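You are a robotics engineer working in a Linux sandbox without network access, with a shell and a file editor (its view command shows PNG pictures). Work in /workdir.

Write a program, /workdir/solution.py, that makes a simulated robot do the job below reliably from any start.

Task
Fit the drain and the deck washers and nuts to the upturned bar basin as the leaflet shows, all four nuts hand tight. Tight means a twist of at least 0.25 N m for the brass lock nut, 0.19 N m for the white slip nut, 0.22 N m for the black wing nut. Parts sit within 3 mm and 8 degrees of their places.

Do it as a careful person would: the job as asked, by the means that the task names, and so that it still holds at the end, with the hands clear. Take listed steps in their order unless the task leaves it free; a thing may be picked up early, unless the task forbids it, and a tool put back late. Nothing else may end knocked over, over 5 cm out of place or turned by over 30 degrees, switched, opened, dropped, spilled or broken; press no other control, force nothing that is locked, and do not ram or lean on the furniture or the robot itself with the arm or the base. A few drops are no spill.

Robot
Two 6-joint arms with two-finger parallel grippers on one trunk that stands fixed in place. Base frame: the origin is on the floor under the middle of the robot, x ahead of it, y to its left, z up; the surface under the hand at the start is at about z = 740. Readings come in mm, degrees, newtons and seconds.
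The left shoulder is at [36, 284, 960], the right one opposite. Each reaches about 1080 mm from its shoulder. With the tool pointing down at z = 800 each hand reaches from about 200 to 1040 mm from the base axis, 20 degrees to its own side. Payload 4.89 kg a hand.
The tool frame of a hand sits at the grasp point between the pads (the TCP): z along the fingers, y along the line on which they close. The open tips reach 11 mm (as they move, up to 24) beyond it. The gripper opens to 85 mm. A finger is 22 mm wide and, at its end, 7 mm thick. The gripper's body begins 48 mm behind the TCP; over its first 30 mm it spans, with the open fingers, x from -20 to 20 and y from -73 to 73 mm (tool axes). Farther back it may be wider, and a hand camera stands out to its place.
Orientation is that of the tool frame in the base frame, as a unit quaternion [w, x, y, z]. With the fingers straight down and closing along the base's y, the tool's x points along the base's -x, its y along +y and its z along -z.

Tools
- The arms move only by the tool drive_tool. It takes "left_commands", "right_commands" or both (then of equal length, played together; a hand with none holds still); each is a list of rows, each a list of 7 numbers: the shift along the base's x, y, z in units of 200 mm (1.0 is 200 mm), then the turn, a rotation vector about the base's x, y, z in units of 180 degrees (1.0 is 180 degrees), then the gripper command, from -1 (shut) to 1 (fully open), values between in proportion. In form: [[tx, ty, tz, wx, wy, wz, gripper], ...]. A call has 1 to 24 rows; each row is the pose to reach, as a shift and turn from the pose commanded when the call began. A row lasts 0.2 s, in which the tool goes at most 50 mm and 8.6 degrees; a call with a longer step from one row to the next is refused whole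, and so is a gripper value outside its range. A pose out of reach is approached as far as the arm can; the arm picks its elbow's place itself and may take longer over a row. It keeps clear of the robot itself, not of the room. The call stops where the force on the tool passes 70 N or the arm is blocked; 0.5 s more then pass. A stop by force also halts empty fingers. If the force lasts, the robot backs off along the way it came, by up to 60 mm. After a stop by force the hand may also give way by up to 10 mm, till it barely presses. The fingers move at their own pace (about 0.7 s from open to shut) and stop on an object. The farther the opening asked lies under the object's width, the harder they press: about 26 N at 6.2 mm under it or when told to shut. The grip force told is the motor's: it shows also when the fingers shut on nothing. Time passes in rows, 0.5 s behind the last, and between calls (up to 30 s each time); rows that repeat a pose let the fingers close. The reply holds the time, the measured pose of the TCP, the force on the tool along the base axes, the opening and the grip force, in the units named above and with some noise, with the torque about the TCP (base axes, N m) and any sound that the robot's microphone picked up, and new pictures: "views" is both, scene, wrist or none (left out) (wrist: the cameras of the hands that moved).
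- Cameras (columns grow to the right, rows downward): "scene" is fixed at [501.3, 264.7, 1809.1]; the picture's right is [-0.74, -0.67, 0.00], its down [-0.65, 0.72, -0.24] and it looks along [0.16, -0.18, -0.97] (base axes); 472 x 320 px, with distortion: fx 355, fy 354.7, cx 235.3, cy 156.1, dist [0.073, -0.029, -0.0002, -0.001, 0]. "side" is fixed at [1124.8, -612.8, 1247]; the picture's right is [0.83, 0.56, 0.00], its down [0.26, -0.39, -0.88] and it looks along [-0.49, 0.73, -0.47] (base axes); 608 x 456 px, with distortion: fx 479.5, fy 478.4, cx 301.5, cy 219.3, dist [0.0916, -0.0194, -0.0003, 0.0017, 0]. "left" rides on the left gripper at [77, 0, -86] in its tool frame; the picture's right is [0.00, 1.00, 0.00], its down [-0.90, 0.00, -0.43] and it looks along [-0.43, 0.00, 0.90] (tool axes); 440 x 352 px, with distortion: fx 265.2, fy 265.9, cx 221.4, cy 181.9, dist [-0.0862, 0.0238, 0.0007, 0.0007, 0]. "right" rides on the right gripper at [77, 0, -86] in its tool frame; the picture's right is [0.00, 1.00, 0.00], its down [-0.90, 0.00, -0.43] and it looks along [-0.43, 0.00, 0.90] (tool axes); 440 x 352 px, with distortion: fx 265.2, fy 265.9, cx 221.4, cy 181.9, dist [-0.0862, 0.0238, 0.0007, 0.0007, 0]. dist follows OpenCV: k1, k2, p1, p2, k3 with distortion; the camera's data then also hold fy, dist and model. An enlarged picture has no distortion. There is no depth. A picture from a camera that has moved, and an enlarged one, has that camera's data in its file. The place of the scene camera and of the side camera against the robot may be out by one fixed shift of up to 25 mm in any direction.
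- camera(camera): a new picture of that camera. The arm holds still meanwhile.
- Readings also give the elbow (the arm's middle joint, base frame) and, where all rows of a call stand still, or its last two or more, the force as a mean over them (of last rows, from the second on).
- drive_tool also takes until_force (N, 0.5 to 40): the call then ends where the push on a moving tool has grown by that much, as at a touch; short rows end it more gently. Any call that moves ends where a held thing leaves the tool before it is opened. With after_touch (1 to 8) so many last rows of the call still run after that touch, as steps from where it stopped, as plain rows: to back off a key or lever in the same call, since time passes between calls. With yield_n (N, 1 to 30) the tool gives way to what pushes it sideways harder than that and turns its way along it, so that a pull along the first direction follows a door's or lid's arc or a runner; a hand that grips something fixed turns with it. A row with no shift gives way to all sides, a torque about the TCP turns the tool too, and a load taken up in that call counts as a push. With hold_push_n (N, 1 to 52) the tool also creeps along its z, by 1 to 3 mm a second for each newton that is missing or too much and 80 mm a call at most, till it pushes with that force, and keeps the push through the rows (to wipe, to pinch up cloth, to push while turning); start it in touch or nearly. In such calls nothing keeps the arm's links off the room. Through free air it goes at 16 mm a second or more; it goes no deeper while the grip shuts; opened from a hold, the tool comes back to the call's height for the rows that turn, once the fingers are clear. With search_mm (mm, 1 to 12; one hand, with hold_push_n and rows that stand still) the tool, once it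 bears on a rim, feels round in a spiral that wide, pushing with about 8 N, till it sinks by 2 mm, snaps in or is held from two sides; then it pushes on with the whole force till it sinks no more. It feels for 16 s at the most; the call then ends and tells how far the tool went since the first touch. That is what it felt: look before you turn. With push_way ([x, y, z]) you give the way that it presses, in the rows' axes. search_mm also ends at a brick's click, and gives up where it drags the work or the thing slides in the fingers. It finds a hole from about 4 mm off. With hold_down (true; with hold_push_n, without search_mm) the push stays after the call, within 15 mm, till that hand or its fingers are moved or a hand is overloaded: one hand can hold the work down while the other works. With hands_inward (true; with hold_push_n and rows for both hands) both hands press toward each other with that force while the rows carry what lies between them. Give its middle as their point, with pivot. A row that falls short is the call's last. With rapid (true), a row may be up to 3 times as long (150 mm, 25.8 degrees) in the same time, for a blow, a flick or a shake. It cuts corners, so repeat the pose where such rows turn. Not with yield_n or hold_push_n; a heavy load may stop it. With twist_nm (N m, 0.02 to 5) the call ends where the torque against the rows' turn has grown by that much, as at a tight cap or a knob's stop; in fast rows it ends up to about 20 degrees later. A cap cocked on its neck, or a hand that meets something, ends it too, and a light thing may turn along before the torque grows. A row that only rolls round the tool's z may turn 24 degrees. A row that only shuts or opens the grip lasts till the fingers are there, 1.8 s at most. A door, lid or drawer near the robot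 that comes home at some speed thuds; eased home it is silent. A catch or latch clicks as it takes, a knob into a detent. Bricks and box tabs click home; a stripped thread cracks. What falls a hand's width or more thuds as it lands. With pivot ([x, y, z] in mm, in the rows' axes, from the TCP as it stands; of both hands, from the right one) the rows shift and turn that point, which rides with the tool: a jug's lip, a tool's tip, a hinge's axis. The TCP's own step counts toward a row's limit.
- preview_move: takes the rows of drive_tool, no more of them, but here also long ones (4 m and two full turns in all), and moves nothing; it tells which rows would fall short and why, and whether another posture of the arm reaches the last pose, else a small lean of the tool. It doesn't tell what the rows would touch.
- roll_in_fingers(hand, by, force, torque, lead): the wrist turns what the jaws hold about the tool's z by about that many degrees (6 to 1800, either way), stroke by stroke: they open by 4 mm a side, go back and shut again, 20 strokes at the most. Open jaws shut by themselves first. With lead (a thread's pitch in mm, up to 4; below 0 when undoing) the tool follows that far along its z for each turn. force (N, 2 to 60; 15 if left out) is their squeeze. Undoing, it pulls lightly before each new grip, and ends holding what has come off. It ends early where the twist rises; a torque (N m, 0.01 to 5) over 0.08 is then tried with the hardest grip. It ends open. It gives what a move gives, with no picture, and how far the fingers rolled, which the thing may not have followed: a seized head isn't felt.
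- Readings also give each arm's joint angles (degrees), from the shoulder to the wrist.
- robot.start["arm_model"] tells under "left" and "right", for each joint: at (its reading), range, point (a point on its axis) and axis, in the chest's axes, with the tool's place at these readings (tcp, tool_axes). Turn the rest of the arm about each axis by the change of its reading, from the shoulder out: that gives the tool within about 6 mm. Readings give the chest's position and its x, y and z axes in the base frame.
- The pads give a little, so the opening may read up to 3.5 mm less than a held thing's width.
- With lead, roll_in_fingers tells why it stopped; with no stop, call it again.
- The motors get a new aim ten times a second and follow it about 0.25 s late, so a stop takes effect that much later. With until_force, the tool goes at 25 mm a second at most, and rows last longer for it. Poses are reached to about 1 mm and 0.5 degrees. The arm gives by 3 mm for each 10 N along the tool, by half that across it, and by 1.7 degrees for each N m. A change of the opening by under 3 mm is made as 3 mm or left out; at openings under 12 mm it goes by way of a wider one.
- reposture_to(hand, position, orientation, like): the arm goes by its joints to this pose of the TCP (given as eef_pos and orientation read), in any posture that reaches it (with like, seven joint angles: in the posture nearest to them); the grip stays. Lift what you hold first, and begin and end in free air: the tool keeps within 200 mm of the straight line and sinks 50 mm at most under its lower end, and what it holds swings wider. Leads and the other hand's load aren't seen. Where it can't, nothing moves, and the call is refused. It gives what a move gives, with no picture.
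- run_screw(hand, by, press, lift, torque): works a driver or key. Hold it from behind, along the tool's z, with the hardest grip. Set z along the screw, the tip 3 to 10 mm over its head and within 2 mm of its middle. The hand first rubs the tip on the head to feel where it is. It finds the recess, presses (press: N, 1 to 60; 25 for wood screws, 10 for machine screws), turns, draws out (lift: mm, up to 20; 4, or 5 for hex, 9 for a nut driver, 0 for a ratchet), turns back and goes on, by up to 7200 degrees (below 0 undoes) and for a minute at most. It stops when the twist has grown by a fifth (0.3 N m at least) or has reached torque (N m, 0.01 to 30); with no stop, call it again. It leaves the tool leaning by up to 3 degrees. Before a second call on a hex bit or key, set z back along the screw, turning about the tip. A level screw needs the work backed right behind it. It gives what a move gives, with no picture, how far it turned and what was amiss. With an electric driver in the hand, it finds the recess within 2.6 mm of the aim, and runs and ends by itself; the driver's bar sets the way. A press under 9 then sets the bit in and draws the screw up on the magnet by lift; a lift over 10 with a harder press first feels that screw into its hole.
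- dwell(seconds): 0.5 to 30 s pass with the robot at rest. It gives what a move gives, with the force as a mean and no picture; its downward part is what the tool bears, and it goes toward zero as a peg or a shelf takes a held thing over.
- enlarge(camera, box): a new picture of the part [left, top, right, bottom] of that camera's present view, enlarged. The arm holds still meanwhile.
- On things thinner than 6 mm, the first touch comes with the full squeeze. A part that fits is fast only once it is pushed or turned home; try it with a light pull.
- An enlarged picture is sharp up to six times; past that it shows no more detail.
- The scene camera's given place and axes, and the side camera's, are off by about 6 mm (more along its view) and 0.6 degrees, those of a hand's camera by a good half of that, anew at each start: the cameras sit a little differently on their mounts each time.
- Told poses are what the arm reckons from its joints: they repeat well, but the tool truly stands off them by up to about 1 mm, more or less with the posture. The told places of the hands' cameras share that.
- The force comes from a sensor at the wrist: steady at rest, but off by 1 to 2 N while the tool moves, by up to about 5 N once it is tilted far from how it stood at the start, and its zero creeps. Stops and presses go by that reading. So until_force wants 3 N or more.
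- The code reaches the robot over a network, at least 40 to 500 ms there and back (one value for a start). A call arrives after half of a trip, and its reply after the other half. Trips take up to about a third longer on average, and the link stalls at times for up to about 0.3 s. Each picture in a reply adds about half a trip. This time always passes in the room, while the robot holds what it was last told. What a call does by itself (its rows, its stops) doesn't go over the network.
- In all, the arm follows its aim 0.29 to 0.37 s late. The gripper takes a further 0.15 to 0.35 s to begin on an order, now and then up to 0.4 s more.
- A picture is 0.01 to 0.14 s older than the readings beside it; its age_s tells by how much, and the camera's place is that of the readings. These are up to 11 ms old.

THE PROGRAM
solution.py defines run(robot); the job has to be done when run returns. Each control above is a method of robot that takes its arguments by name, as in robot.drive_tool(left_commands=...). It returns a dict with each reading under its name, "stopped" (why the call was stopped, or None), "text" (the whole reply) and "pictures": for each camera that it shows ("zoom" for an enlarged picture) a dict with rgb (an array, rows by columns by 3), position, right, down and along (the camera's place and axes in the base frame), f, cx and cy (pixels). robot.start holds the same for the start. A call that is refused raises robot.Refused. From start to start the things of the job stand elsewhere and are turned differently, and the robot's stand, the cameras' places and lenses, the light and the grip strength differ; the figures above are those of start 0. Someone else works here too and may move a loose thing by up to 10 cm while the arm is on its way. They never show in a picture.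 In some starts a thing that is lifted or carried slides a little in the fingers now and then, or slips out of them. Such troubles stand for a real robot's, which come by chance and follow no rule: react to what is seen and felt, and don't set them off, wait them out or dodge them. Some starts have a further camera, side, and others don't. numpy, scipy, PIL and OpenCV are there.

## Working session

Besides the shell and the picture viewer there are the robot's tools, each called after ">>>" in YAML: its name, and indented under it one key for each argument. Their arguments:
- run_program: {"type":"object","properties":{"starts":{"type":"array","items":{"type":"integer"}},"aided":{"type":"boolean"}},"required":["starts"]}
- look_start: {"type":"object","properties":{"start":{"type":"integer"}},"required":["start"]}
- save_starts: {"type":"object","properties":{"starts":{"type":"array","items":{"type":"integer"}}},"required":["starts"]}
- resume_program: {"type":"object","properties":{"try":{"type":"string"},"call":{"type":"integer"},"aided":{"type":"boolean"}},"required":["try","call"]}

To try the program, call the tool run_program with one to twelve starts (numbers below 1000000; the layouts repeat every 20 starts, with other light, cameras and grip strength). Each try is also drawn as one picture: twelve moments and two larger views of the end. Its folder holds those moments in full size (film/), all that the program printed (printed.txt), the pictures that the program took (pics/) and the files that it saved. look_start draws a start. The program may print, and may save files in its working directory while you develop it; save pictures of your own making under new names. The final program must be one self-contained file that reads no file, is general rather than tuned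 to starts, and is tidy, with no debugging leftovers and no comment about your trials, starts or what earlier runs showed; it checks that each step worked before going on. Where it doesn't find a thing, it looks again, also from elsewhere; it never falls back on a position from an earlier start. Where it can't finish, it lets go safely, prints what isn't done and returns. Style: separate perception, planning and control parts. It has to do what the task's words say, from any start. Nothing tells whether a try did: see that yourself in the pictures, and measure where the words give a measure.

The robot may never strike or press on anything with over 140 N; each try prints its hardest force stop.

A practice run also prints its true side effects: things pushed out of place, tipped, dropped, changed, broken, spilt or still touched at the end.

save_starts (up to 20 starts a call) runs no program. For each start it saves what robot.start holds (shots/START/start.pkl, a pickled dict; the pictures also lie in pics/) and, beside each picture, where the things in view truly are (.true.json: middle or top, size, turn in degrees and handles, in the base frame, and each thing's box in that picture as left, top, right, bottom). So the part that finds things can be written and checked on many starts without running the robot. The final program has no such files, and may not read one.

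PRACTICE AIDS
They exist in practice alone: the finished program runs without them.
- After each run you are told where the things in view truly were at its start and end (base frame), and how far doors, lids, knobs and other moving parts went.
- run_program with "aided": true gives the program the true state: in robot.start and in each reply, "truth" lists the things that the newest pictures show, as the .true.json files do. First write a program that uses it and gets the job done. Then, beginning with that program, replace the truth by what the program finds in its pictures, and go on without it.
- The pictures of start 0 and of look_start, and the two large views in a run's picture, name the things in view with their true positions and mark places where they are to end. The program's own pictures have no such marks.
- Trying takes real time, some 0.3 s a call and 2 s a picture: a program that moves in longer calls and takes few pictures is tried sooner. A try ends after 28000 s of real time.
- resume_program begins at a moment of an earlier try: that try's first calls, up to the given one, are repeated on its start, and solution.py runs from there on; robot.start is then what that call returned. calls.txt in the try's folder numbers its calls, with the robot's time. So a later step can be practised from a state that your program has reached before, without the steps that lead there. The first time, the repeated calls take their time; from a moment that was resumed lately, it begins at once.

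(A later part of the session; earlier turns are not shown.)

```bash
cd /workdir && cat src/30_planning.py
```

```text
# ======================================================================================
# Planning
# ======================================================================================

CAMERA_ON_TOOL = np.array([77.0, 0.0, -86.0])
FULL_GAP = 85.0
CRUISE = 120.0          # hands and their loads cross the table this high at least


def tip_reach(gap):
    """How far the finger tips stand beyond the TCP at this opening."""
    return float(np.sqrt(57.5 ** 2 - (gap / 2 - 5.5) ** 2) - 33.0)


def box_points(xs, ys, zs, spacing=9.0):
    axes = [np.linspace(low, high, int(np.ceil(abs(high - low) / spacing)) + 1) for low, high in (xs, ys, zs)]
    grid = np.stack(np.meshgrid(*axes, indexing="ij"), axis=-1)
    skin = np.ones(grid.shape[:3], bool)
    skin[1:-1, 1:-1, 1:-1] = False
    return grid[skin]


@lru_cache(maxsize=None)
def hand_points(gap):
    """Points on the skin of a hand with this opening, in its tool frame."""
    tip, half = tip_reach(gap), gap / 2
    knuckle, heel = half + 31.0, 62.5 + gap / 11
    link = [[x, knuckle + (heel - knuckle) * s, tip - 47.0 - 58.0 * s]
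            for x in (-12.0, 0.0, 12.0) for s in np.linspace(0.0, 1.0, 8)]
    finger = np.vstack([box_points((-11, 11), (half, half + 7.5), (tip - 6, tip), 5.5),
                        box_points((-11, 11), (half, half + 14), (tip - 37, tip - 7)),
                        box_points((-19, 19), (half - 3, half + 12), (tip - 52, tip - 42), 13.0), link])
    turn = np.radians(np.arange(0, 360, 30))
    wrist = [[42 * np.cos(t), 42 * np.sin(t), z] for t in turn for z in (-95.0, -130.0, -170.0, -210.0)]
    return np.vstack([finger, finger * [1, -1, 1], wrist,
                      box_points((-20, 20), (-25, 25), (-80, -48), 13.0),
                      box_points((62, 100), (-14, 14), (-121, -85), 13.0),
                      box_points((-58, -35), (-18, 18), (-127, -82), 13.0)])


def ring_points(ring):
    """Points on the skin of a round thing."""
    levels = np.linspace(0.0, ring.kind.height, int(ring.kind.height / 20) + 2)
    return np.vstack([ring.circle(ring.kind.radius, 12, below)[0] for below in levels])


class Kinematics:
    """Which poses an arm reaches, in the posture that it starts in."""
    ROLL_LIMIT = 170.0

    def __init__(self, start, side):
        model = start["arm_model"][side]
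        chest = Pose(np.array(start["chest position"], float), np.array(start["chest axes"], float).T)
        point, axis = chest.to_base(model["point"]), np.array(model["axis"]) @ chest.R.T
        tool = Pose(chest.to_base(model["tcp"]), chest.R @ np.array(model["tool_axes"]).T)
        wrist = point[6] + axis[6] * ((point[5] - point[6]) @ axis[6])
        across = axis[1]
        self.base = point[0]
        self.hand_length = float(np.linalg.norm(tool.p - wrist))
        self.wrist_length = float(np.linalg.norm(wrist - point[5]))
        self.side_offset = float((wrist - self.base) @ across)
        self.length = sum(np.linalg.norm(np.cross(point[b] - point[a], across)) for a, b in ((1, 3), (3, 4)))
        self.wrist_sign = np.sign((wrist - point[5]) @ np.cross(tool.R[:, 2], across))
        self.roll_sign = np.sign(axis[6] @ tool.R[:, 2])
        self.roll_zero = 0.0
        self.roll_zero = model["at"][6] - self.posture(tool)[1]

    def posture(self, pose):
        """How much reach is to spare at this pose (below 0: not reached), and the last joint's angle."""
        wrist = pose.p - self.hand_length * pose.R[:, 2] - self.base
        out = np.hypot(wrist[0], wrist[1])
        if out < 200.0:
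            return -1.0, 0.0
        across = direction(heading(wrist) - np.degrees(np.arcsin(self.side_offset / out)) + 90.0)
        link = self.wrist_sign * np.cross(pose.R[:, 2], across)
        if np.linalg.norm(link) < 0.35:
            return -1.0, 0.0
        span = np.linalg.norm(np.cross(wrist - self.wrist_length * unit(link), across))
        roll = np.degrees(np.arctan2(link @ pose.R[:, 1], -link @ pose.R[:, 0]))
        return min(self.length - span, span - 200.0), wrap(self.roll_zero + self.roll_sign * roll)

    def reaches(self, poses, spare=10.0):
        """Whether the arm can go through these poses, one after the other."""
        slack, roll = np.array([self.posture(pose) for pose in poses]).T
        return bool(slack.min() >= spare and np.abs(roll).max() <= self.ROLL_LIMIT
                    and np.all(np.abs(np.diff(roll)) < 120.0))


def slab_distance(side, top, rounding=0.0):
    """The distance from a prism, given those from its side and from its top."""
    side, top = side + rounding, top + rounding
    return np.hypot(np.maximum(side, 0), np.maximum(top, 0)) + np.minimum(np.maximum(side, top), 0) - rounding


def oblong_distance(u, v, half_u, half_v, rounding=0.0):
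    return slab_distance(np.abs(u) - half_u, np.abs(v) - half_v, rounding)


def ring_distance(ring, points):
    along = (points - ring.centre) @ ring.axis
    out = np.linalg.norm(points - ring.centre - along[:, None] * ring.axis, axis=1)
    top = DRAIN_RIM if ring.kind is DRAIN else 0.0
    return slab_distance(out - ring.kind.radius, np.maximum(along - top, -along - ring.kind.height))


class Scene:
    """What is known to stand on the table, and how near to it a hand would come."""

    def __init__(self):
        self.floor = TABLE_Z
        self.drain, self.shanks = None, []
        self.loose = []         # parts that are not fitted
        self.fitted = []
        self.rails = []         # a ring that lay on it and a heading each
        self.leaflet = None     # the x of its foot and the y of its two sides

    @property
    def basin(self):
        toward = heading(np.mean([shank.centre for shank in self.shanks], axis=0) - self.drain.centre)
        return Pose(np.r_[self.drain.centre[:2], self.floor], rotation(toward * UP))

    def cap_of(self, post):
        """The uppermost of a post and the parts on it."""
        return max([post] + [ring for ring in self.fitted if flat_distance(ring.centre, post.centre) < 20.0],
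                   key=lambda ring: ring.centre[2])

    def burden_on(self, part):
        """Another part that lies or leans on this one, or None."""
        for ring in self.loose:
            raised = ring.tilt > 8.0 or ring.centre[2] > self.floor + ring.kind.lying_height + 6.0
            if ring is not part and raised and ring.centre[2] > part.centre[2] - 2.0 \
                    and flat_distance(ring.centre, part.centre) < ring.kind.radius + part.kind.radius + 3.0:
                return ring
        return None

    def distances(self, points, ignore=()):
        """The distance of each point from the nearest thing but the table."""
        x, y, height = points[:, 0], points[:, 1], points[:, 2] - self.floor
        found = [np.full(len(points), 500.0)]
        if self.drain is not None:
            u, v, _ = self.basin.to_local(points).T
            taper = 0.06 * height
            found += [slab_distance(oblong_distance(u, v, BOWL_U - taper, BOWL_V - taper, 25.0), height - BOWL_HEIGHT, 14.0),
                      slab_distance(oblong_distance(u - np.mean(DECK_U), v, np.ptp(DECK_U) / 2, DECK_V), height - DECK_HEIGHT),
                      slab_distance(oblong_distance(u, v, 112.0, DECK_V - 2), height - DECK_HEIGHT - 12.0)]
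        for ring in filter(None, [self.drain] + self.shanks + self.fitted + self.loose):
            if ring not in ignore:
                found.append(ring_distance(ring, points))
        for ring, yaw in self.rails:
            u, v, _ = Pose(ring.centre, rotation(yaw * UP)).to_local(points).T
            found.append(slab_distance(oblong_distance(u, v, ring.kind.rail, RAIL_HALF_WIDTH), height - RAIL_HEIGHT))
        if self.leaflet is not None:
            foot, right, left = self.leaflet
            found.append(np.max([right - y, y - left, 0.87 * (foot - x) + 0.5 * height, height - 280.0], axis=0))
        return np.min(found, axis=0)

    def clearance(self, poses, points, ignore=()):
        """How near these points of a hand come to anything, the table too, in these poses."""
        placed = np.vstack([pose.to_base(points) for pose in poses])
        return float(min(self.distances(placed, ignore).min(), placed[:, 2].min() - self.floor + 4.0))


def line(start, end, step=40.0, turn_step=8.0, laps=0):
    """Evenly spaced poses after start up to end.  The hand turns about the vertical by the
    shorter way, plus so many laps."""
    twist = wrap(end.yaw - start.yaw) + 360.0 * laps
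    lean = rotvec_of(rotation(-twist * UP) @ end.R @ start.R.T)
    count = int(max(1, np.ceil(np.linalg.norm(end.p - start.p) / step),
                    np.ceil(np.linalg.norm(np.r_[abs(twist) + abs(lean[2]), lean[:2]]) / turn_step)))
    return [Pose(start.p + s * (end.p - start.p), rotation(s * twist * UP) @ rotation(s * lean) @ start.R)
            for s in np.arange(1, count + 1) / count]


def plan_route(scene, kinematics, start, goal, points, margin=20.0):
    """Corner poses of a free way from start to goal, each with the laps of the leg to it; or None.
    The hand rises over all loose things, crosses over and comes down; where it can't reach so
    far at that height, it draws in."""
    hang = max(pose.p[2] - pose.to_base(points)[:, 2].min() for pose in (start, goal))
    cruise = scene.floor + CRUISE + hang
    heights = max(start.p[2], goal.p[2], cruise) + np.arange(0.0, 330.0, 22.0)
    crossings = ([raised(kinematics, pose, height, spare) for pose in (start, goal)]
                 for spare, height in product((4.0, 60.0, 130.0, 220.0), heights))
    for ends in chain([[start, goal]] if min(start.p[2], goal.p[2]) >= cruise else [], crossings):
        if None in ends:
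            continue
        laps = next((n for n in (0, 1, -1) if kinematics.reaches([ends[0]] + line(*ends, laps=n), spare=3.0)), None)
        if laps is None or scene.clearance([ends[0]] + line(*ends, step=14.0, laps=laps), points) < margin:
            continue
        if all(scene.clearance(line(a, b, step=14.0), points) >= min(0.6 * margin, scene.clearance([a], points) - 2.0)
               for a, b in zip((start, goal), ends)):
            return [(ends[0], 0), (ends[1], laps), (goal, 0)]
    return None


def raised(kinematics, pose, height, spare):
    """The pose brought to this height, and drawn in until the arm has this much reach to spare."""
    inward = unit((kinematics.base - pose.p) * [1, 1, 0])
    for back in np.arange(0.0, 360.0, 15.0):
        candidate = pose.shifted((height - pose.p[2]) * UP + back * inward)
        if kinematics.posture(candidate)[0] >= spare:
            return candidate
    return None


def hand_at(point, axes, in_tool):
    """The pose with these axes in which the given point of the tool frame lies at point."""
    return Pose(np.asarray(point, float) - axes @ np.asarray(in_tool, float), axes)


def hand_for(held, centre, yaw):
    """The pose that puts a held ring (given in the tool frame) upright with its top at centre."""
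    upright = tool_axes(yaw) @ swing(held.axis, -UP)
    return hand_at(centre, upright, held.centre)


def grip_point(kind, pitch):
    """Where the middle of a gripped part's top face lies in the tool frame."""
    sine, cosine = np.sin(np.radians(pitch)), np.cos(np.radians(pitch))
    back = (kind.depth - 11.0 * abs(sine) * (kind.depth > 8)) / cosine
    return np.array([0.0, kind.offset, tip_reach(kind.width) - back])


def grasp_pose(ring, yaw, pitch):
    return hand_at(ring.centre, swing(UP, ring.axis) @ tool_axes(yaw, pitch), grip_point(ring.kind, pitch))


def sees(scene, pose, ring, held=None):
    """Whether the camera of a hand in this pose has a free view of the ring's top face."""
    eye = pose.to_base(CAMERA_ON_TOOL)
    rim = ring.circle(ring.kind.edges[0] + 1.0, 8)[0]
    local = pose.to_local(rim) - CAMERA_ON_TOOL
    lean = np.degrees(np.arctan2(-local[:, 0], local[:, 2]))
    if lean.min() < -4.0 or lean.max() > 55.0:
        return False
    rays = np.vstack([rim + s * (eye - rim) for s in np.linspace(0.12, 0.9, 30)])
    if held is not None and ring_distance(held, pose.to_local(rays)).min() < 4.5:
        return False
    return bool(scene.distances(rays, ignore=[ring]).min() > 0.0)


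def by_size(limit, step):
    """0, step, -step, 2 step ... up to limit."""
    return sorted(np.arange(-limit, limit + step / 2, step), key=abs)


def calibration_poses(scene, kinematics, ring, points):
    """Poses from which to see a ring near and far, to either side, turned and pitched; or None."""
    wanted = [(0, 0, (0, 0, 200)), (0, 0, (60, 55, 95)), (0, 0, (60, -55, 95)), (0, 24, (0, 0, 80)),
              (0, 0, (0, 0, 60)), (80, 0, (0, 0, 60)), (-80, 0, (0, 0, 60))]
    for extra in (0.0, 40.0):
        poses = [hand_at(ring.centre, tool_axes(yaw, pitch), np.add(at, extra * UP)) for yaw, pitch, at in wanted]
        if all(kinematics.reaches([pose]) and sees(scene, pose, ring) for pose in poses) \
                and scene.clearance(poses, points) > 25.0:
            return poses
    return None


def looking_poses(scene, kinematics, ring, points, yaws):
    """Poses from which the camera sees a ring from close by."""
    for pitch, away, yaw in product((0.0, 15.0, 30.0, 45.0), (65.0, 110.0), yaws):
        pose = hand_at(ring.centre, tool_axes(yaw, pitch), (20.0, 0.0, away))
        if kinematics.reaches([pose]) and sees(scene, pose, ring) and scene.clearance([pose], points) > 20.0:
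            yield pose


HOVER = 55.0            # how far over its grasp a hand stops to look
PITCHES = (0.0, 12.0, -12.0, 22.0, -22.0, 30.0)


@dataclass(frozen=True)
class Grasp:
    yaw: float
    pitch: float
    opening: float
    cost: float


def plan_grasp(scene, kinematics, ring, pitch, failed=()):
    """The best way to take a lying part at this pitch, or None.  Yaws that failed are avoided."""
    kind, best = ring.kind, None
    if kind.offset and pitch:
        return None
    for yaw, slack in product(by_size(160.0, 10.0), (7.0,) if kind.offset else (14.0, 7.0)):
        if kind is WING_NUT:
            yaw += wrap(ring.wings - yaw, 10.0)
            if abs(wrap(yaw - ring.wings, 180.0)) > 21.0:
                continue
        pose = grasp_pose(ring, yaw, pitch).shifted((3.0 if kind.offset else 0.0) * ring.axis)
        way = [pose.shifted(height * ring.axis) for height in (HOVER, 0.6 * HOVER, 0.3 * HOVER, 0.0)]
        if not kinematics.reaches(way[::3]):
            continue
        room = min(scene.clearance(way, hand_points(kind.width + slack), [ring]),
                   scene.clearance([pose], hand_points(kind.width), [ring]))
        cost = abs(yaw) / 60.0 + (14.0 - slack) / 3.0 - min(room, 6.5) + 3.0 * (not sees(scene, way[0], ring))
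        cost += sum(4.0 for other in failed if abs(wrap(yaw - other, 180.0)) < 25.0)
        if kind is WING_NUT:
            cost += abs(wrap(yaw - ring.wings, 180.0)) / 10.0
        if room > 1.5 and (best is None or cost < best.cost):
            best = Grasp(yaw, pitch, kind.width + slack, cost)
    return best


def as_gripped(kind, pitch):
    """The ring, in the tool frame, that a grasp at this pitch should give."""
    return Ring(kind, grip_point(kind, pitch), tool_axes(0.0, pitch).T @ UP)


def over_post(scene, held, post, height, yaw):
    """The pose in which a held ring is in line with the post, its foot this high over the table."""
    return hand_for(held, np.r_[post.centre[:2], scene.floor + height + held.kind.height], yaw)


def sighting_pose(scene, kinematics, held, post, step, yaw):
    """A pose near the post from which the camera sees it past the held part; or None."""
    points = np.vstack([hand_points(held.kind.width), ring_points(held)])
    for ahead, lift in sorted(product((0.0, 15.0, 30.0, 45.0, 60.0), (18.0, 30.0, 45.0, 70.0)), key=sum):
        pose = over_post(scene, held, post, step.entry + lift, yaw).shifted(ahead * direction(yaw))
        if kinematics.reaches([pose]) and sees(scene, pose, post, held) and scene.clearance([pose], points) > 12.0:
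            return pose
    return None


def plan_seat(scene, kinematics, held, post, step):
    """The yaw in which to put a held part on its post, and how low the hand can take it; or None."""
    best, least = None, np.inf
    hands = [hand_points(held.kind.width + extra) for extra in (0.0, 9.0)]
    for yaw in by_size(160.0, 20.0):
        top = over_post(scene, held, post, step.entry + 18.0, yaw)
        if not kinematics.reaches([top]):
            continue
        room, low = np.inf, None
        for height in np.arange(step.entry + 6.0, step.seat - 1.0, -1.0):
            pose = over_post(scene, held, post, height, yaw)
            if min(scene.clearance([pose], hand) for hand in hands) < 1.5 or not kinematics.reaches([pose]):
                break
            low, room = height, min(room, scene.clearance([pose], hands[1][hands[1][:, 2] < -25.0]))
        if low is None or low > step.carry:
            continue
        cost = abs(yaw) / 60.0 + (low - step.seat) / 3.0 - min(room, 20.0) / 3.0
        if cost < least and sighting_pose(scene, kinematics, held, post, step, yaw) is not None:
            best, least = (yaw, low), cost
    return best


TURNING_PITCHES = (0.0, 12.0, 22.0, 48.0, 56.0)


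@dataclass(frozen=True)
class Strokes:
    """How a hand turns a nut: at this pitch, from yaw first down to yaw last, again and again."""
    kind: Kind
    pitch: float
    first: float = 0.0
    last: float = 0.0

    @property
    def opening(self):
        return 2 * self.kind.radius + 10.0

    @property
    def rate(self):
        """The turn of one row: a hand that only rolls may go faster."""
        return 8.0 if self.pitch else 22.0

    def pose(self, top, yaw):
        in_tool = grip_point(self.kind, self.pitch) - (5.0 if self.pitch > 30.0 else 0.0) * UP
        return hand_at(top, tool_axes(yaw, self.pitch), in_tool)


def plan_strokes(scene, kinematics, nut, step, pitch):
    """The longest strokes at this pitch that stay clear of everything, or None."""
    grip = Strokes(nut.kind, pitch)
    tops = [nut.centre, np.r_[nut.centre[:2], scene.floor + step.seat + nut.kind.height]]
    hands = np.vstack([hand_points(nut.kind.width), hand_points(grip.opening)])
    limit = 350.0 if pitch < 30.0 else 80.0
    runs = [[]]
    for yaw in np.arange(-limit, limit + 1.0, 10.0):
        poses = [grip.pose(top, yaw) for top in tops]
        if kinematics.reaches([grip.pose(tops[0], yaw - 10.0)] + poses) and scene.clearance(poses, hands, [nut]) > 2.0:
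            runs[-1].append(yaw)
        else:
            runs.append([])
    run = max(runs, key=lambda yaws: len(yaws) - abs(sum(yaws)) / 1e5)
    least, most = (180.0, 180.0) if nut.kind is WING_NUT else (60.0, 240.0 if pitch == 0.0 else 140.0)
    if not run or run[-1] - run[0] < least:
        return None
    span = min(most, run[-1] - run[0])
    middle = np.clip(0.0, run[0] + span / 2, run[-1] - span / 2) if pitch else np.mean(run)
    return Strokes(nut.kind, pitch, middle + span / 2, middle - span / 2)


def touch_pose(ring, yaw, pitch):
    """The pose in which both finger tips stand on the ring's top face."""
    return hand_at(ring.centre, tool_axes(yaw, pitch), (11.0 * np.sign(pitch), 0.0, tip_reach(ring.kind.touch)))


def plan_touch(scene, kinematics, ring, pitch, near_yaw):
    """The yaw, as near to the given one as may be, in which to touch the ring's top face; or None."""
    hand = hand_points(ring.kind.touch)
    for turn in by_size(180.0, 15.0):
        pose = touch_pose(ring, wrap(near_yaw + turn), pitch)
        way = [pose.shifted(12.0 * UP - back * pose.R[:, 2]) for back in (45.0, 25.0, 0.0)] + [pose.shifted(2.0 * UP)]
        if kinematics.reaches(way) and scene.clearance(way, hand) > 1.0 and scene.clearance(way, hand[hand[:, 2] < -30.0]) > 6.0:
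            return pose.yaw
    return None
```

```bash
cd /workdir && cat src/40_control.py src/90_run.py; cat dev/build.sh dev/dbg.py dev/full.py dev/ed.py
```

```text
# ======================================================================================
# Control
# ======================================================================================

class Trouble(Exception):
    """A step did not go as planned; the message says how."""


class Arm:
    """One arm, with its gripper and its camera."""
    MAX_ROWS = 24
    PARTED = "left the tool"

    def __init__(self, robot, side):
        self.robot, self.side = robot, side
        self.kinematics = Kinematics(robot.start, side)
        self.correction = np.zeros(6)       # of the camera on its mount
        self.held = None                    # a Ring in the tool frame
        self.lost_at = None                 # where a held part left the fingers
        self._read(robot.start)
        self.aim = self.pose                # the commanded pose
        self.asked_gap = min(FULL_GAP, self.gap)
        self.lens = robot.start["pictures"][side]
        self.mount = self.pose.inverse().then(told_pose(self.lens))

    def _read(self, reply):
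        def reading(name):
            return np.array(reply[f"{self.side}_{name}"], float)

        self.reply = reply
        self.pose = Pose(reading("eef_pos"), Rotation.from_quat(np.roll(reading("orientation"), -1)).as_matrix())
        self.force, self.torque = reading("wrist_force"), reading("torque")
        self.gap = float(reading("finger_gap"))

    def drive(self, poses, gap=None, **options):
        """One call through these poses.  Gives why it was stopped, or None."""
        self.asked_gap = self.asked_gap if gap is None else float(np.clip(gap, 0.0, FULL_GAP))
        rows = [[*((pose.p - self.aim.p) / 200.0), *(rotvec_of(pose.R @ self.aim.R.T) / 180.0),
                 2 * self.asked_gap / FULL_GAP - 1] for pose in poses]
        try:
            self._read(self.robot.drive_tool(**{f"{self.side}_commands": np.array(rows).tolist()}, **options))
        except self.robot.Refused as refusal:
            raise Trouble(f"a move of the {self.side} arm was refused: {refusal}") from refusal
        stopped = self.reply["stopped"]
        self.aim = self.pose if stopped or "hold_push_n" in options else poses[-1]
        if self.held is not None and self.PARTED in (stopped or ""):
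            self.rest(1.0)
        self.check_grip()
        return stopped

    def grips(self, kind):
        """Whether the fingers stand as they do on a part of this kind."""
        return kind.width - 4.5 < self.gap < (kind.width if kind.offset else 2 * kind.radius) + 3.0

    def check_grip(self):
        if self.held is not None and self.gap < self.asked_gap + 2.0:
            lost, self.held = self.holding(), None
            self.lost_at = lost.centre
            raise Trouble(f"the {lost.kind.name} slipped out of the {self.side} hand")

    def follow(self, poses, **options):
        for first in range(0, len(poses), self.MAX_ROWS):
            stopped = self.drive(poses[first:first + self.MAX_ROWS], **options)
            if stopped:
                return stopped
        return None

    def move(self, goal, step=40.0):
        """Straight to goal through free air."""
        stopped = self.follow(line(self.aim, goal, step))
        if self.PARTED in (stopped or ""):
            stopped = self.follow(line(self.aim, goal, step))
        self._arrive(stopped)

    def move_through(self, poses):
        self._arrive(self.follow(poses))

    def _arrive(self, stopped):
        if stopped:
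            raise Trouble(f"the {self.side} arm was stopped: {stopped}")
        error = self.pose.p - self.aim.p
        twist = rotvec_of(self.pose.R @ self.aim.R.T)
        if np.linalg.norm(error) > 5.0 or np.linalg.norm(twist) > 2.5:
            self.aim = self.pose
            raise Trouble(f"the {self.side} arm fell short of its pose")
        self.aim = Pose(self.aim.p + 0.25 * error, rotation(0.25 * twist) @ self.aim.R)

    def feel(self, goal, force=4.0, step=1.5):
        """Slowly toward goal until something is touched.  Gives whether it was."""
        return self.follow(line(self.aim, goal, step), until_force=force) is not None

    def creep(self, goal):
        """Slowly to goal through air that should be free; back again if it is not."""
        start = self.aim
        if self.feel(goal, 6.0, 30.0):
            self.move(start, 15.0)
            raise Trouble(f"the {self.side} hand met something on its way")

    def push_down(self, force, rows=8, **options):
        self.drive([self.aim] * rows, hold_push_n=force, push_way=[0.0, 0.0, -1.0], **options)

    def ease_off(self, height):
        """Rise from what the hand presses on.  The commanded pose is known again once it is free."""
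        self.drive(line(self.aim, self.aim.shifted(height * UP), 10.0))
        self.aim = self.pose

    def set_gap(self, gap):
        self.drive([self.aim], gap)

    def rest(self, seconds=0.5):
        """Stand still, so that force and torque are read as means."""
        self._read(self.robot.dwell(seconds=seconds))

    def twist_about(self, point):
        """The torque at rest about the vertical through a point."""
        self.rest()
        return float(self.torque[2] + np.cross(self.pose.p - point, self.force)[2] / 1000.0)

    def snap(self, box):
        reply = self.robot.enlarge(camera=self.side, box=[int(round(edge)) for edge in box])
        view = View(reply["pictures"]["zoom"], self.correction)
        self.pose = view.told.then(self.mount.inverse())
        return view

    def look_at(self, point, half_size):
        """An enlarged picture that shows this much round a point."""
        local = self.pose.to_local(point) - CAMERA_ON_TOOL
        ahead = max(20.0, local @ [-0.43, 0.0, 0.903])
        ray = np.array([local[1], local @ [-0.903, 0.0, -0.43]]) / ahead
        bend = 1 + self.lens["dist"][0] * min(1.0, ray @ ray)
        middle = [self.lens["cx"], self.lens["cy"]] + self.lens["f"] * ray * bend
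        limit = np.array(self.lens["rgb"].shape[1::-1]) / 2
        half = limit * np.clip(self.lens["f"] * half_size / ahead / limit[1], 1 / 6, 1.0)
        middle = np.clip(middle, half, 2 * limit - half)
        return self.snap(np.r_[middle - half, middle + half])

    def points(self):
        """The skin of the hand and of what it holds, in the tool frame."""
        hand = hand_points(round(self.gap))
        return hand if self.held is None else np.vstack([hand, ring_points(self.held)])

    def holding(self):
        """The held ring in the base frame."""
        return Ring(self.held.kind, self.pose.to_base(self.held.centre), self.pose.R @ self.held.axis)



def run(robot):
    job = Fitter(robot)
    try:
        job.survey()
        for arm in job.arms:
            job.calibrate(arm)
        for step in LEAFLET:
            job.fit(step)
    except Trouble as trouble:
        print(f"Stopping: {trouble}.")
    job.withdraw()
    undone = [step.kind.name for step in LEAFLET if step not in job.done]
    print("Not done: " + ", ".join(undone) + "." if undone else "All parts are fitted and the four nuts are tight.")
#!/bin/bash
# usage: build.sh X.py [state.pkl]
cd /workdir; cat src/[0-8]*.py dev/dbg.py dev/$1 > solution.py
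if [ -n "$2" ]; then echo "STATE='$(base64 -w0 $2)'" >> solution.py; python3 -c "
import pickle;print('resume at call',pickle.load(open('$2','rb'))['n'])"; fi
python3 -m py_compile solution.py

import pickle, base64, time, io
np.set_printoptions(precision=1,suppress=True,linewidth=220)
def _fmt(a):
    if isinstance(a,(float,np.floating)): return f'{a:.2f}'
    if isinstance(a,(tuple,list)): return '('+', '.join(_fmt(x) for x in a)+')'
    return str(a)
_N=[0,0.0]; _LOG=[None]; _print=print
def debug(*a):
    if _LOG[0] is None: _LOG[0]=open('log.txt','w')
    _print(f'[{_N[0]} {_N[1]:.0f}s]',*map(_fmt,a),file=_LOG[0],flush=True)
def print(*a): debug('PRINT',*a); _print(f'[{_N[0]}]',*map(_fmt,a))
class Spy:
    def __init__(s,r): s.r=r; s.start=r.start; s.Refused=r.Refused; s.truth={}; s.last={}
    def __getattr__(s,n):
        f=getattr(s.r,n)
        def g(**k):
            o=f(**k); _N[0]+=1; _N[1]=o.get('time_s',_N[1]); s.last=o
            for l in o['text'].split('\n'):
                if any(w in l for w in ('sound','heard','micro','crack','thud','click')): debug('TEXT',l)
            if o.get('stopped') and not any(w in o['stopped'] for w in ('as was asked','amount asked','it sank')): debug('STOP',o['stopped'][:150],o.get('left_finger_gap'),o.get('right_finger_gap'))
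            return o
        return g
_NAMED={k:v for k,v in list(globals().items()) if isinstance(v,Kind)}; _NAMED.update({f'step{i}':s for i,s in enumerate(LEAFLET)})
class _P(pickle.Pickler):
    def persistent_id(s,o):
        if isinstance(o,(Kind,Step)): return next(k for k,v in _NAMED.items() if v is o)
        if isinstance(o,Spy): return 'robot'
        if isinstance(o,type) and globals().get(o.__name__) is o and o.__module__==Kind.__module__: return 'class '+o.__name__
def save_state(b,name):
    import zlib
    b.uncorrected=[]
    for a in b.arms: a.reply={'stopped':None}; a.lens=dict(a.lens,rgb=np.zeros(a.lens['rgb'].shape,np.uint8))
    f=io.BytesIO(); _P(f).dump(_flat(b))
    pickle.dump(dict(n=_N[0],blob=zlib.compress(f.getvalue())),open(f'state_{name}.pkl','wb')); debug('STATE',name)
def _flat(o,memo=None):
    memo={} if memo is None else memo
    if id(o) in memo: return memo[id(o)][0]
    if isinstance(o,(Kind,Step,Spy)): return o
    if type(o).__module__==Kind.__module__ and hasattr(o,'__dict__') and not isinstance(o,type):
        d={'__c':type(o).__name__}; memo[id(o)]=(d,o); d.update({k:_flat(v,memo) for k,v in o.__dict__.items()}); return d
    if isinstance(o,(list,tuple)): return type(o)(_flat(v,memo) for v in o)
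    if type(o) is dict: return {k:_flat(v,memo) for k,v in o.items()}
    return o
def _unflat(o,memo):
    if id(o) in memo: return memo[id(o)]
    if type(o) is dict and '__c' in o:
        x=object.__new__(globals()[o['__c']]); memo[id(o)]=x
        x.__dict__.update({k:_unflat(v,memo) for k,v in o.items() if k!='__c'}); return x
    if isinstance(o,(list,tuple)): return type(o)(_unflat(v,memo) for v in o)
    if type(o) is dict: return {k:_unflat(v,memo) for k,v in o.items()}
    return o
def make(robot):
    import zlib
    spy=Spy(robot)
    if 'STATE' not in globals(): return Fitter(spy)
    st=pickle.loads(base64.b64decode(STATE)); _N[0]=st['n']
    class U(pickle.Unpickler):
        def persistent_load(s,k): return spy if k=='robot' else _NAMED[k]
    flat=U(io.BytesIO(zlib.decompress(st['blob']))).load(); b=_unflat(flat,{})
    return b
def show(a,tag=''): debug(tag,'p',a.pose.p,'yaw',a.pose.yaw,'F',a.force,'T',list(a.torque),'gap',a.gap,(a.reply['stopped'] or '')[:110])
def truth(b,word): debug('TRUTH',[(t['centre'],t['yaw'],t['tilt']) for t in b.arms[0].robot.last.get('truth',[]) if word in t['name']])
def troubled(b): save_state(b,f'trouble{_N[0]}')
def run(robot):
    job = make(robot)
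    try:
        if not job.scene.drain: job.survey()
        debug('leaflet',job.scene.leaflet,[(r.kind.name,r.centre,r.tilt,r.support) for r in job.scene.loose])
        for arm in job.arms:
            if not arm.correction.any(): job.calibrate(arm)
        for i,step in enumerate(LEAFLET):
            if step not in job.done:
                save_state(job,f'step{i}'); job.fit(step)
    except Trouble as trouble:
        print(f"Stopping: {trouble}.")
    job.withdraw()
    undone = [step.kind.name for step in LEAFLET if step not in job.done]
    print("Not done: " + ", ".join(undone) + "." if undone else "ALL DONE")
def sub(path,a,b,n=1):
    path='/workdir/src/'+{'h':'00_head','g':'10_geometry','v':'20_perception','p':'30_planning','c':'40_control','j':'50_job','f':'60_fitter','r':'90_run'}[path]+'.py'
    s=open(path).read(); assert a in s,(path,a); open(path,'w').write(s.replace(a,b,n))
def between(path,a,b,new):
    path='/workdir/src/'+{'h':'00_head','g':'10_geometry','v':'20_perception','p':'30_planning','c':'40_control','j':'50_job','f':'60_fitter','r':'90_run'}[path]+'.py'
    s=open(path).read(); i=s.index(a); j=s.index(b,i) if b else len(s); open(path,'w').write(s[:i]+new+s[j:])
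```

```bash
cd /workdir && cat src/60_fitter.py
```

```text
class Handler(Workbench):
    """Takes parts up and puts them down."""

    def __init__(self, robot):
        super().__init__(robot)
        self.failed_yaws = {kind: [] for kind in PART_COUNTS}

    def grasps(self, parts):
        """Ways to take one of these parts, the straightest first: the part, the arm and the grasp."""
        for pitch, ring in product(PITCHES, parts):
            for arm in self.arms_by_nearness(ring.centre):
                grasp = plan_grasp(self.scene, arm.kinematics, ring, pitch, self.failed_yaws[ring.kind])
                if grasp:
                    yield ring, arm, grasp

    def take(self, ring, arm, grasp):
        """Look at a part from close by, grip it and lift it."""
        kind = ring.kind
        arm.set_gap(grasp.opening)
        self.travel(arm, grasp_pose(ring, grasp.yaw, grasp.pitch).shifted(HOVER * ring.axis))
        seen = measure_ring(arm.look_at(ring.centre, kind.radius + 16.0), ring, 12.0, 2.0, 10.0)
        debug("hover", kind.name, arm.side, grasp.yaw, grasp.pitch, ring.centre, seen and (seen.centre, seen.tilt, seen.support))
        self.failed_yaws[kind].append(grasp.yaw)
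        if seen is None:
            self.scene.loose.remove(ring)
            arm.lost_at = ring.centre
            raise Trouble(f"the {kind.name} is not where it was")
        ring.centre, ring.axis = seen.centre, seen.axis if seen.tilt > 4.0 else UP
        pose = grasp_pose(ring, grasp.yaw, grasp.pitch)
        arm.move(pose.shifted(32.0 * ring.axis))
        bottom = pose.shifted((-2.5 if kind.offset else 0.0) * ring.axis)
        met = arm.feel(pose.shifted(5.0 * ring.axis), 5.0, 4.0) or arm.feel(bottom, 3.0, 1.0)
        if met and (arm.pose.p - pose.p) @ ring.axis > 2.0:
            show(arm, "met")
            arm.move(pose.shifted(HOVER * ring.axis), 15.0)
            raise Trouble(f"the fingers met something on their way to the {kind.name}")
        arm.set_gap(kind.width - 8.0)
        if not arm.grips(kind):
            show(arm, "no grip")
            arm.set_gap(grasp.opening)
            arm.move(pose.shifted(HOVER * ring.axis), 15.0)
            raise Trouble(f"the fingers missed the {kind.name}")
        arm.held = Ring(kind, arm.pose.to_local(ring.centre), ring.axis @ arm.pose.R)
        self.scene.loose.remove(ring)
        self.failed_yaws[kind].clear()
        arm.move(pose.shifted(35.0 * UP), 20.0)
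        self.check_hold(arm)

    def check_hold(self, arm):
        """Measure how the part sits in the fingers."""
        kind = arm.held.kind
        view = arm.look_at(arm.holding().centre, kind.radius + 12.0)
        seen = measure_ring(view, arm.holding(), 8.0, 2.0, 8.0, any_tint=True)
        debug("held", seen and (arm.pose.to_local(seen.centre) - arm.held.centre, angle_between(seen.axis, arm.holding().axis), seen.support), "gap", arm.gap)
        if seen is None:
            raise Trouble(f"the {kind.name} does not show in the fingers")
        arm.held = Ring(kind, arm.pose.to_local(seen.centre), seen.axis @ arm.pose.R)

    def let_go(self, arm):
        """Open the fingers.  Gives the ring as it was when they did."""
        ring, arm.held = arm.holding(), None
        arm.set_gap(max(arm.gap, ring.kind.width) + 9.0)
        return ring

    def put_down(self, arm, suits=lambda ring: True):
        """Stand the held part on a bare place of the table that suits."""
        kind, here = arm.held.kind, arm.pose.p
        places = self.table.clear_cells(kind.radius + 22.0)
        places = places[self.scene.distances(places + 6.0 * UP) > kind.radius + 45.0]
        for place in sorted(places, key=lambda place: flat_distance(place, here) + abs(place[0] - 650.0))[::3]:
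            ring = Ring(kind, place + kind.height * UP)
            pose = hand_for(arm.held, ring.centre, 0.0)
            if arm.kinematics.reaches([pose, pose.shifted(60.0 * UP)], 30.0) \
                    and self.scene.clearance([pose.shifted(12.0 * UP)], arm.points()) > 10.0 and suits(ring):
                break
        else:
            raise Trouble(f"there is no room to put the {kind.name} down")
        self.travel(arm, pose.shifted(25.0 * UP))
        self.check_hold(arm)
        arm.feel(hand_for(arm.held, ring.centre - 4.0 * UP, 0.0), 3.5, 1.25)
        self.let_go(arm)
        self.scene.loose.append(ring)
        arm.move(arm.aim.shifted(45.0 * UP), 20.0)

    def move_aside(self, ring, suits=lambda ring: True):
        for choice in self.grasps([ring]):
            self.take(*choice)
            self.put_down(choice[1], suits)
            return
        raise Trouble(f"no way was found to take the {ring.kind.name}")


class Fitter(Handler):
    """Does the steps of the leaflet."""
    ATTEMPTS = 8

    def __init__(self, robot):
        super().__init__(robot)
        self.placed = {}        # for each step, the part that has been put on
        self.done = []

    def post_of(self, step):
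        """What the part is lowered on to."""
        if step.post is SHANK:
            return self.scene.shanks[step.shank]
        return next(ring for ring in [self.scene.drain] + self.scene.fitted if ring.kind is step.post)

    def choose(self, step, parts):
        """One of these parts, the arm that can take it to its place, and the grasp; or None."""
        post = self.post_of(step)
        parts = sorted((ring for ring in parts if not self.scene.burden_on(ring)),
                       key=lambda ring: flat_distance(ring.centre, post.centre))
        for ring, arm, grasp in self.grasps(parts):
            if plan_seat(self.scene, arm.kinematics, as_gripped(ring.kind, grasp.pitch), post, step):
                return ring, arm, grasp
        return None

    def make_way(self, step, parts):
        """Move what hinders the taking of these parts, or else one of them to where it can be taken."""
        loose = self.scene.loose
        for ring, other in product(parts, list(loose)):
            if other is not ring and flat_distance(ring.centre, other.centre) < 130.0:
                loose.remove(other)
                helps = self.choose(step, [ring])
                loose.append(other)
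                if helps:
                    return self.move_aside(other, lambda moved: flat_distance(moved.centre, ring.centre) > 110.0)
        ring = parts[0]
        burden = self.scene.burden_on(ring)
        return self.move_aside(burden) if burden else self.move_aside(ring, lambda moved: self.choose(step, [moved]))

    def fetch(self, step):
        """Find a part for this step and take it.  Gives the arm that holds it."""
        for _ in range(self.ATTEMPTS):
            parts = [ring for ring in self.scene.loose if ring.kind is step.kind]
            if not parts:
                raise Trouble(f"the {step.kind.name} was not found")
            choice = self.choose(step, parts)
            near, before = (choice[0] if choice else parts[0]).centre, list(self.scene.loose)
            self.scan(near)
            self.search(near)
            if unchanged(before, self.scene.loose):
                self.scene.loose = before
                if choice:
                    self.take(*choice)
                    return choice[1]
                self.make_way(step, parts)
        raise Trouble(f"the {step.kind.name} could not be taken")

    def line_up(self, arm, step, post):
        """Bring the held part over its post.  Gives the yaw and the lowest height for its foot."""
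        plan = plan_seat(self.scene, arm.kinematics, arm.held, post, step)
        if plan is None:
            self.put_down(arm)
            raise Trouble(f"the {step.kind.name} can't be put on as it was held")
        yaw, low = plan
        self.travel(arm, sighting_pose(self.scene, arm.kinematics, arm.held, post, step, yaw))
        seen = measure_ring(arm.look_at(post.centre, post.kind.edges[0] + 14.0), post, 12.0, 0.3)
        debug("post", yaw, low, post.centre, seen and (seen.centre - post.centre, seen.support))
        if seen is None:
            self.refind_basin()
            raise Trouble(f"the {post.kind.name} was not where it had been")
        post.centre = np.r_[seen.centre[:2], post.centre[2]]
        self.check_hold(arm)
        arm.move(over_post(self.scene, arm.held, post, step.entry + 18.0, yaw))
        arm.move(over_post(self.scene, arm.held, post, step.entry + 5.0, yaw))
        return yaw, low

    def lower(self, arm, step, post, yaw, low):
        """Take the held part down its post by feel, rubbing it over what it catches on.
        Gives whether it went far enough."""
        past = 4.0 if step.kind.offset or low < step.seat + 1.0 else 0.0
        goal = over_post(self.scene, arm.held, post, low - past, yaw)
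        for _ in range(4):
            touched = arm.feel(goal, 3.5, 1.25)
            debug("lowered", arm.holding().foot[2] - self.scene.floor, touched, arm.force)
            if not touched or arm.holding().foot[2] - self.scene.floor <= step.carry:
                return True
            arm.push_down(5.0, 2, search_mm=2.5)
            debug("searched", arm.holding().foot - post.centre * [1, 1, 0] - self.scene.floor * UP, arm.reply["stopped"])
            if arm.aim.p[2] < goal.p[2] + 1.0:
                return True
            goal = arm.aim.shifted((goal.p[2] - arm.aim.p[2]) * UP)
        return False

    def put_on(self, arm, step):
        post = self.post_of(step)
        yaw, low = self.line_up(arm, step, post)
        top = over_post(self.scene, arm.held, post, step.entry + 18.0, yaw).p[2]
        went_on = self.lower(arm, step, post, yaw, low)
        if went_on:
            self.let_go(arm)
            height = step.seat + step.kind.height + (THREAD_LENGTH if step.twist else 0.0)
            self.placed[step] = Ring(step.kind, np.r_[post.centre[:2], self.scene.floor + height])
            self.scene.fitted.append(self.placed[step])
        arm.move(arm.aim.shifted((top - arm.aim.p[2]) * UP), 20.0)
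        if not went_on:
            raise Trouble(f"the {step.kind.name} did not go on")

    def sight(self, step, arms):
        """Look at the top of what stands on the step's post.  Gives that ring as it is seen."""
        cap = self.scene.cap_of(self.post_of(step))
        seen = self.close_look(cap, arms, 3.0, 5.0 if len(cap.kind.edges) > 1 else 0.01)
        debug("sight", cap.kind.name, seen and (seen.centre - cap.centre, seen.tilt, seen.support))
        if seen is None:
            self.refind_basin()
            raise Trouble(f"the {cap.kind.name} is not to be seen in its place")
        return seen

    def last_used_first(self):
        return sorted(self.arms, key=lambda arm: -arm.aim.p[0])

    def press_home(self, step):
        """Press on the part with the finger tips, harder while it stands too high, unless it is a
        nut.  Gives how far over its seat it then stands."""
        ring = self.placed[step]
        seat = self.scene.floor + step.seat + ring.kind.height
        for pitch, arm in product(TURNING_PITCHES, self.last_used_first()):
            yaw = plan_touch(self.scene, arm.kinematics, ring, pitch, arm.aim.yaw)
            if yaw is not None:
                break
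        else:
            raise Trouble(f"no hand can touch the {ring.kind.name}")
        ring.centre = np.r_[self.sight(step, [arm]).centre[:2], seat]
        pose = touch_pose(ring, yaw, pitch)
        above = pose.shifted(12.0 * UP)
        standoff = above.shifted(-45.0 * pose.R[:, 2])
        arm.set_gap(ring.kind.touch)
        self.travel(arm, standoff)
        arm.feel(above, 4.0, 3.0) or arm.feel(pose.shifted(-3.5 * UP), 4.0, 1.25)
        debug("touch", arm.side, pitch, yaw, arm.pose.p[2] - pose.p[2], arm.force)
        for force in () if step.twist else (10.0, 20.0, 30.0, 42.0):
            if arm.pose.p[2] - pose.p[2] > 0.8:
                arm.push_down(force)
                debug("pushed", force, arm.pose.p - pose.p)
        error = arm.pose.p[2] - pose.p[2]
        ring.centre = ring.centre + max(0.0, error) * UP
        arm.ease_off(20.0)
        arm.move(standoff, 20.0)
        return error

    def turn(self, arm, strokes, nut, step, start, by, rate, **options):
        """Turn the gripped nut by this angle, following its thread.  Gives the yaw reached and
        whether something ended the turn."""
        def top_after(angle):
            sunk = angle * THREAD_PITCH / 360.0
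            return np.r_[nut.centre[:2], max(nut.centre[2] + sunk, self.scene.floor + step.seat + nut.kind.height)]

        count = int(np.ceil(abs(by) / rate))
        stopped = arm.follow([strokes.pose(top_after(angle), start + angle)
                              for angle in by * np.arange(1, count + 1) / count], **options)
        done = by / 2 + wrap(arm.aim.yaw - start - by / 2)
        nut.centre = top_after(done)
        return start + done, stopped is not None

    def free_twists(self, arm, strokes, nut, yaw):
        """What the wrist reads along a stroke with the fingers open: the yaws, and a twist for each."""
        yaws = np.linspace(strokes.last, strokes.first, 7 if strokes.pitch else 3)
        twists = []
        for goal in yaws:
            yaw = self.swing(arm, strokes, nut, yaw, goal)
            twists.append(arm.twist_about(nut.centre))
        debug("free", list(twists))
        return yaws, np.array(twists)

    def swing(self, arm, strokes, nut, start, end):
        """Take the open hand round the nut to another yaw."""
        count = int(np.ceil(abs(end - start) / strokes.rate))
        if abs(end - start) > 1.0:
            arm.move_through([strokes.pose(nut.centre, yaw) for yaw in np.linspace(start, end, count + 1)[1:]])
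        return end

    def stroke(self, arm, strokes, nut, step, yaw, free, careful):
        """One forward stroke with the nut gripped: fast while it turns freely, and by small steps
        once it resists.  Gives the yaw reached and the greatest twist that the nut bore."""
        creep = arm.twist_about(nut.centre) - np.interp(yaw, *free)
        arm.set_gap(nut.kind.width - 8.0)
        gripped, most, stiff = arm.grips(nut.kind), 0.0, careful
        while gripped and yaw > strokes.last + 2.0 and most < TWIST_AIM * step.twist:
            if stiff:
                yaw = self.turn(arm, strokes, nut, step, yaw, -3.5, 3.5)[0]
                twist = arm.twist_about(nut.centre) - np.interp(yaw, *free) - creep
                most = max(most, twist)
                debug("   twist", yaw, twist, most, arm.gap)
            else:
                drift = free[1][free[0] < yaw].max() - np.interp(yaw, *free)
                yaw, stiff = self.turn(arm, strokes, nut, step, yaw, strokes.last - yaw, min(strokes.rate, 12.0),
                                       twist_nm=0.18 + max(0.0, drift))
        arm.set_gap(strokes.opening)
        if not gripped:
            raise Trouble(f"the fingers missed the {nut.kind.name}")
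        if most:
            debug("   after", arm.twist_about(nut.centre) - np.interp(yaw, *free) - creep, creep)
        return yaw, most

    def screw_down(self, step):
        """Turn the nut, stroke by stroke, until it bears well over the twist at which it is tight."""
        nut = self.placed[step]
        for pitch, arm in product(TURNING_PITCHES, self.last_used_first()):
            strokes = plan_strokes(self.scene, arm.kinematics, nut, step, pitch)
            if strokes:
                break
        else:
            raise Trouble(f"no hand can turn the {nut.kind.name}")
        seen = self.sight(step, [arm])
        nut.centre = np.r_[seen.centre[:2], seen.centre[2] if seen.kind is nut.kind else nut.centre[2]]
        start = strokes.first - ((strokes.first - seen.wings) % 180.0 if nut.kind is WING_NUT else 0.0)
        debug("screw", arm.side, strokes.pitch, strokes.first, strokes.last, start, nut.centre)
        yaw = (strokes.first + strokes.last) / 2
        pose = strokes.pose(nut.centre, yaw)
        arm.set_gap(strokes.opening)
        self.travel(arm, pose.shifted(-45.0 * pose.R[:, 2]))
        arm.creep(pose)
        twists, turns = [0.0], 0.0
        try:
            free = self.free_twists(arm, strokes, nut, yaw)
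            yaw = strokes.first
            while turns < 9.0 and not tight(twists, step):
                self.swing(arm, strokes, nut, yaw, start)
                yaw, twist = self.stroke(arm, strokes, nut, step, start, free, turns > 6.0)
                twists.append(twist)
                turns += (start - yaw) / 360.0
                start = strokes.first
        finally:
            arm.move(arm.aim.shifted(-45.0 * arm.aim.R[:, 2]), 15.0)
        debug("twists", turns, twists, nut.centre[2] - self.scene.floor - step.seat - nut.kind.height)
        if not tight(twists, step):
            raise Trouble(f"the {nut.kind.name} did not get tight")

    def secure(self, step):
        """Screw or press the part home, and check that it sits where it belongs."""
        ring = self.placed[step]
        if step.twist:
            self.screw_down(step)
        if ring.kind.touch:
            error = self.press_home(step)
        else:
            seen = self.sight(step, self.last_used_first())
            error = max(abs(seen.centre[2] - ring.centre[2]) - 1.0, seen.tilt / 3.0)
        debug("SECURED", ring.kind.name, error)
        if abs(error) > SEAT_TOLERANCE:
            raise Trouble(f"the {ring.kind.name} is {abs(error):.1f} mm off its seat")

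    def recover(self):
        """Bring what is known up to date after a trouble."""
        for arm in self.arms:
            if arm.lost_at is not None:
                near, arm.lost_at = arm.lost_at, None
                self.search(near)

    def fit(self, step):
        """Do one step of the leaflet, over again where it fails."""
        for _ in range(self.ATTEMPTS):
            try:
                self.recover()
                if step not in self.placed:
                    holder = next((arm for arm in self.arms if arm.held is not None), None)
                    if holder is not None and holder.held.kind is not step.kind:
                        self.put_down(holder)
                        holder = None
                    self.put_on(holder or self.fetch(step), step)
                self.secure(step)
            except Trouble as trouble:
                print(f"Trying again: {trouble}.")
                troubled(self)
            else:
                self.done.append(step)
                return
        raise Trouble(f"the {step.kind.name} could not be fitted")

    def withdraw(self):
        """Put down whatever is held and take the hands clear."""
        for arm in self.arms:
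            with suppress(Trouble):
                if arm.held is not None:
                    self.put_down(arm)
            with suppress(Trouble):
                self.park(arm)


def tight(twists, step):
    """Whether the twists of the strokes so far make the nut tight.  Where the fingers slip
    before the twist aimed at, a smaller margin has to do."""
    enough = sum(twist > TWIST_LEAST * step.twist for twist in twists)
    return twists[-1] >= TWIST_AIM * step.twist or enough >= 3
```

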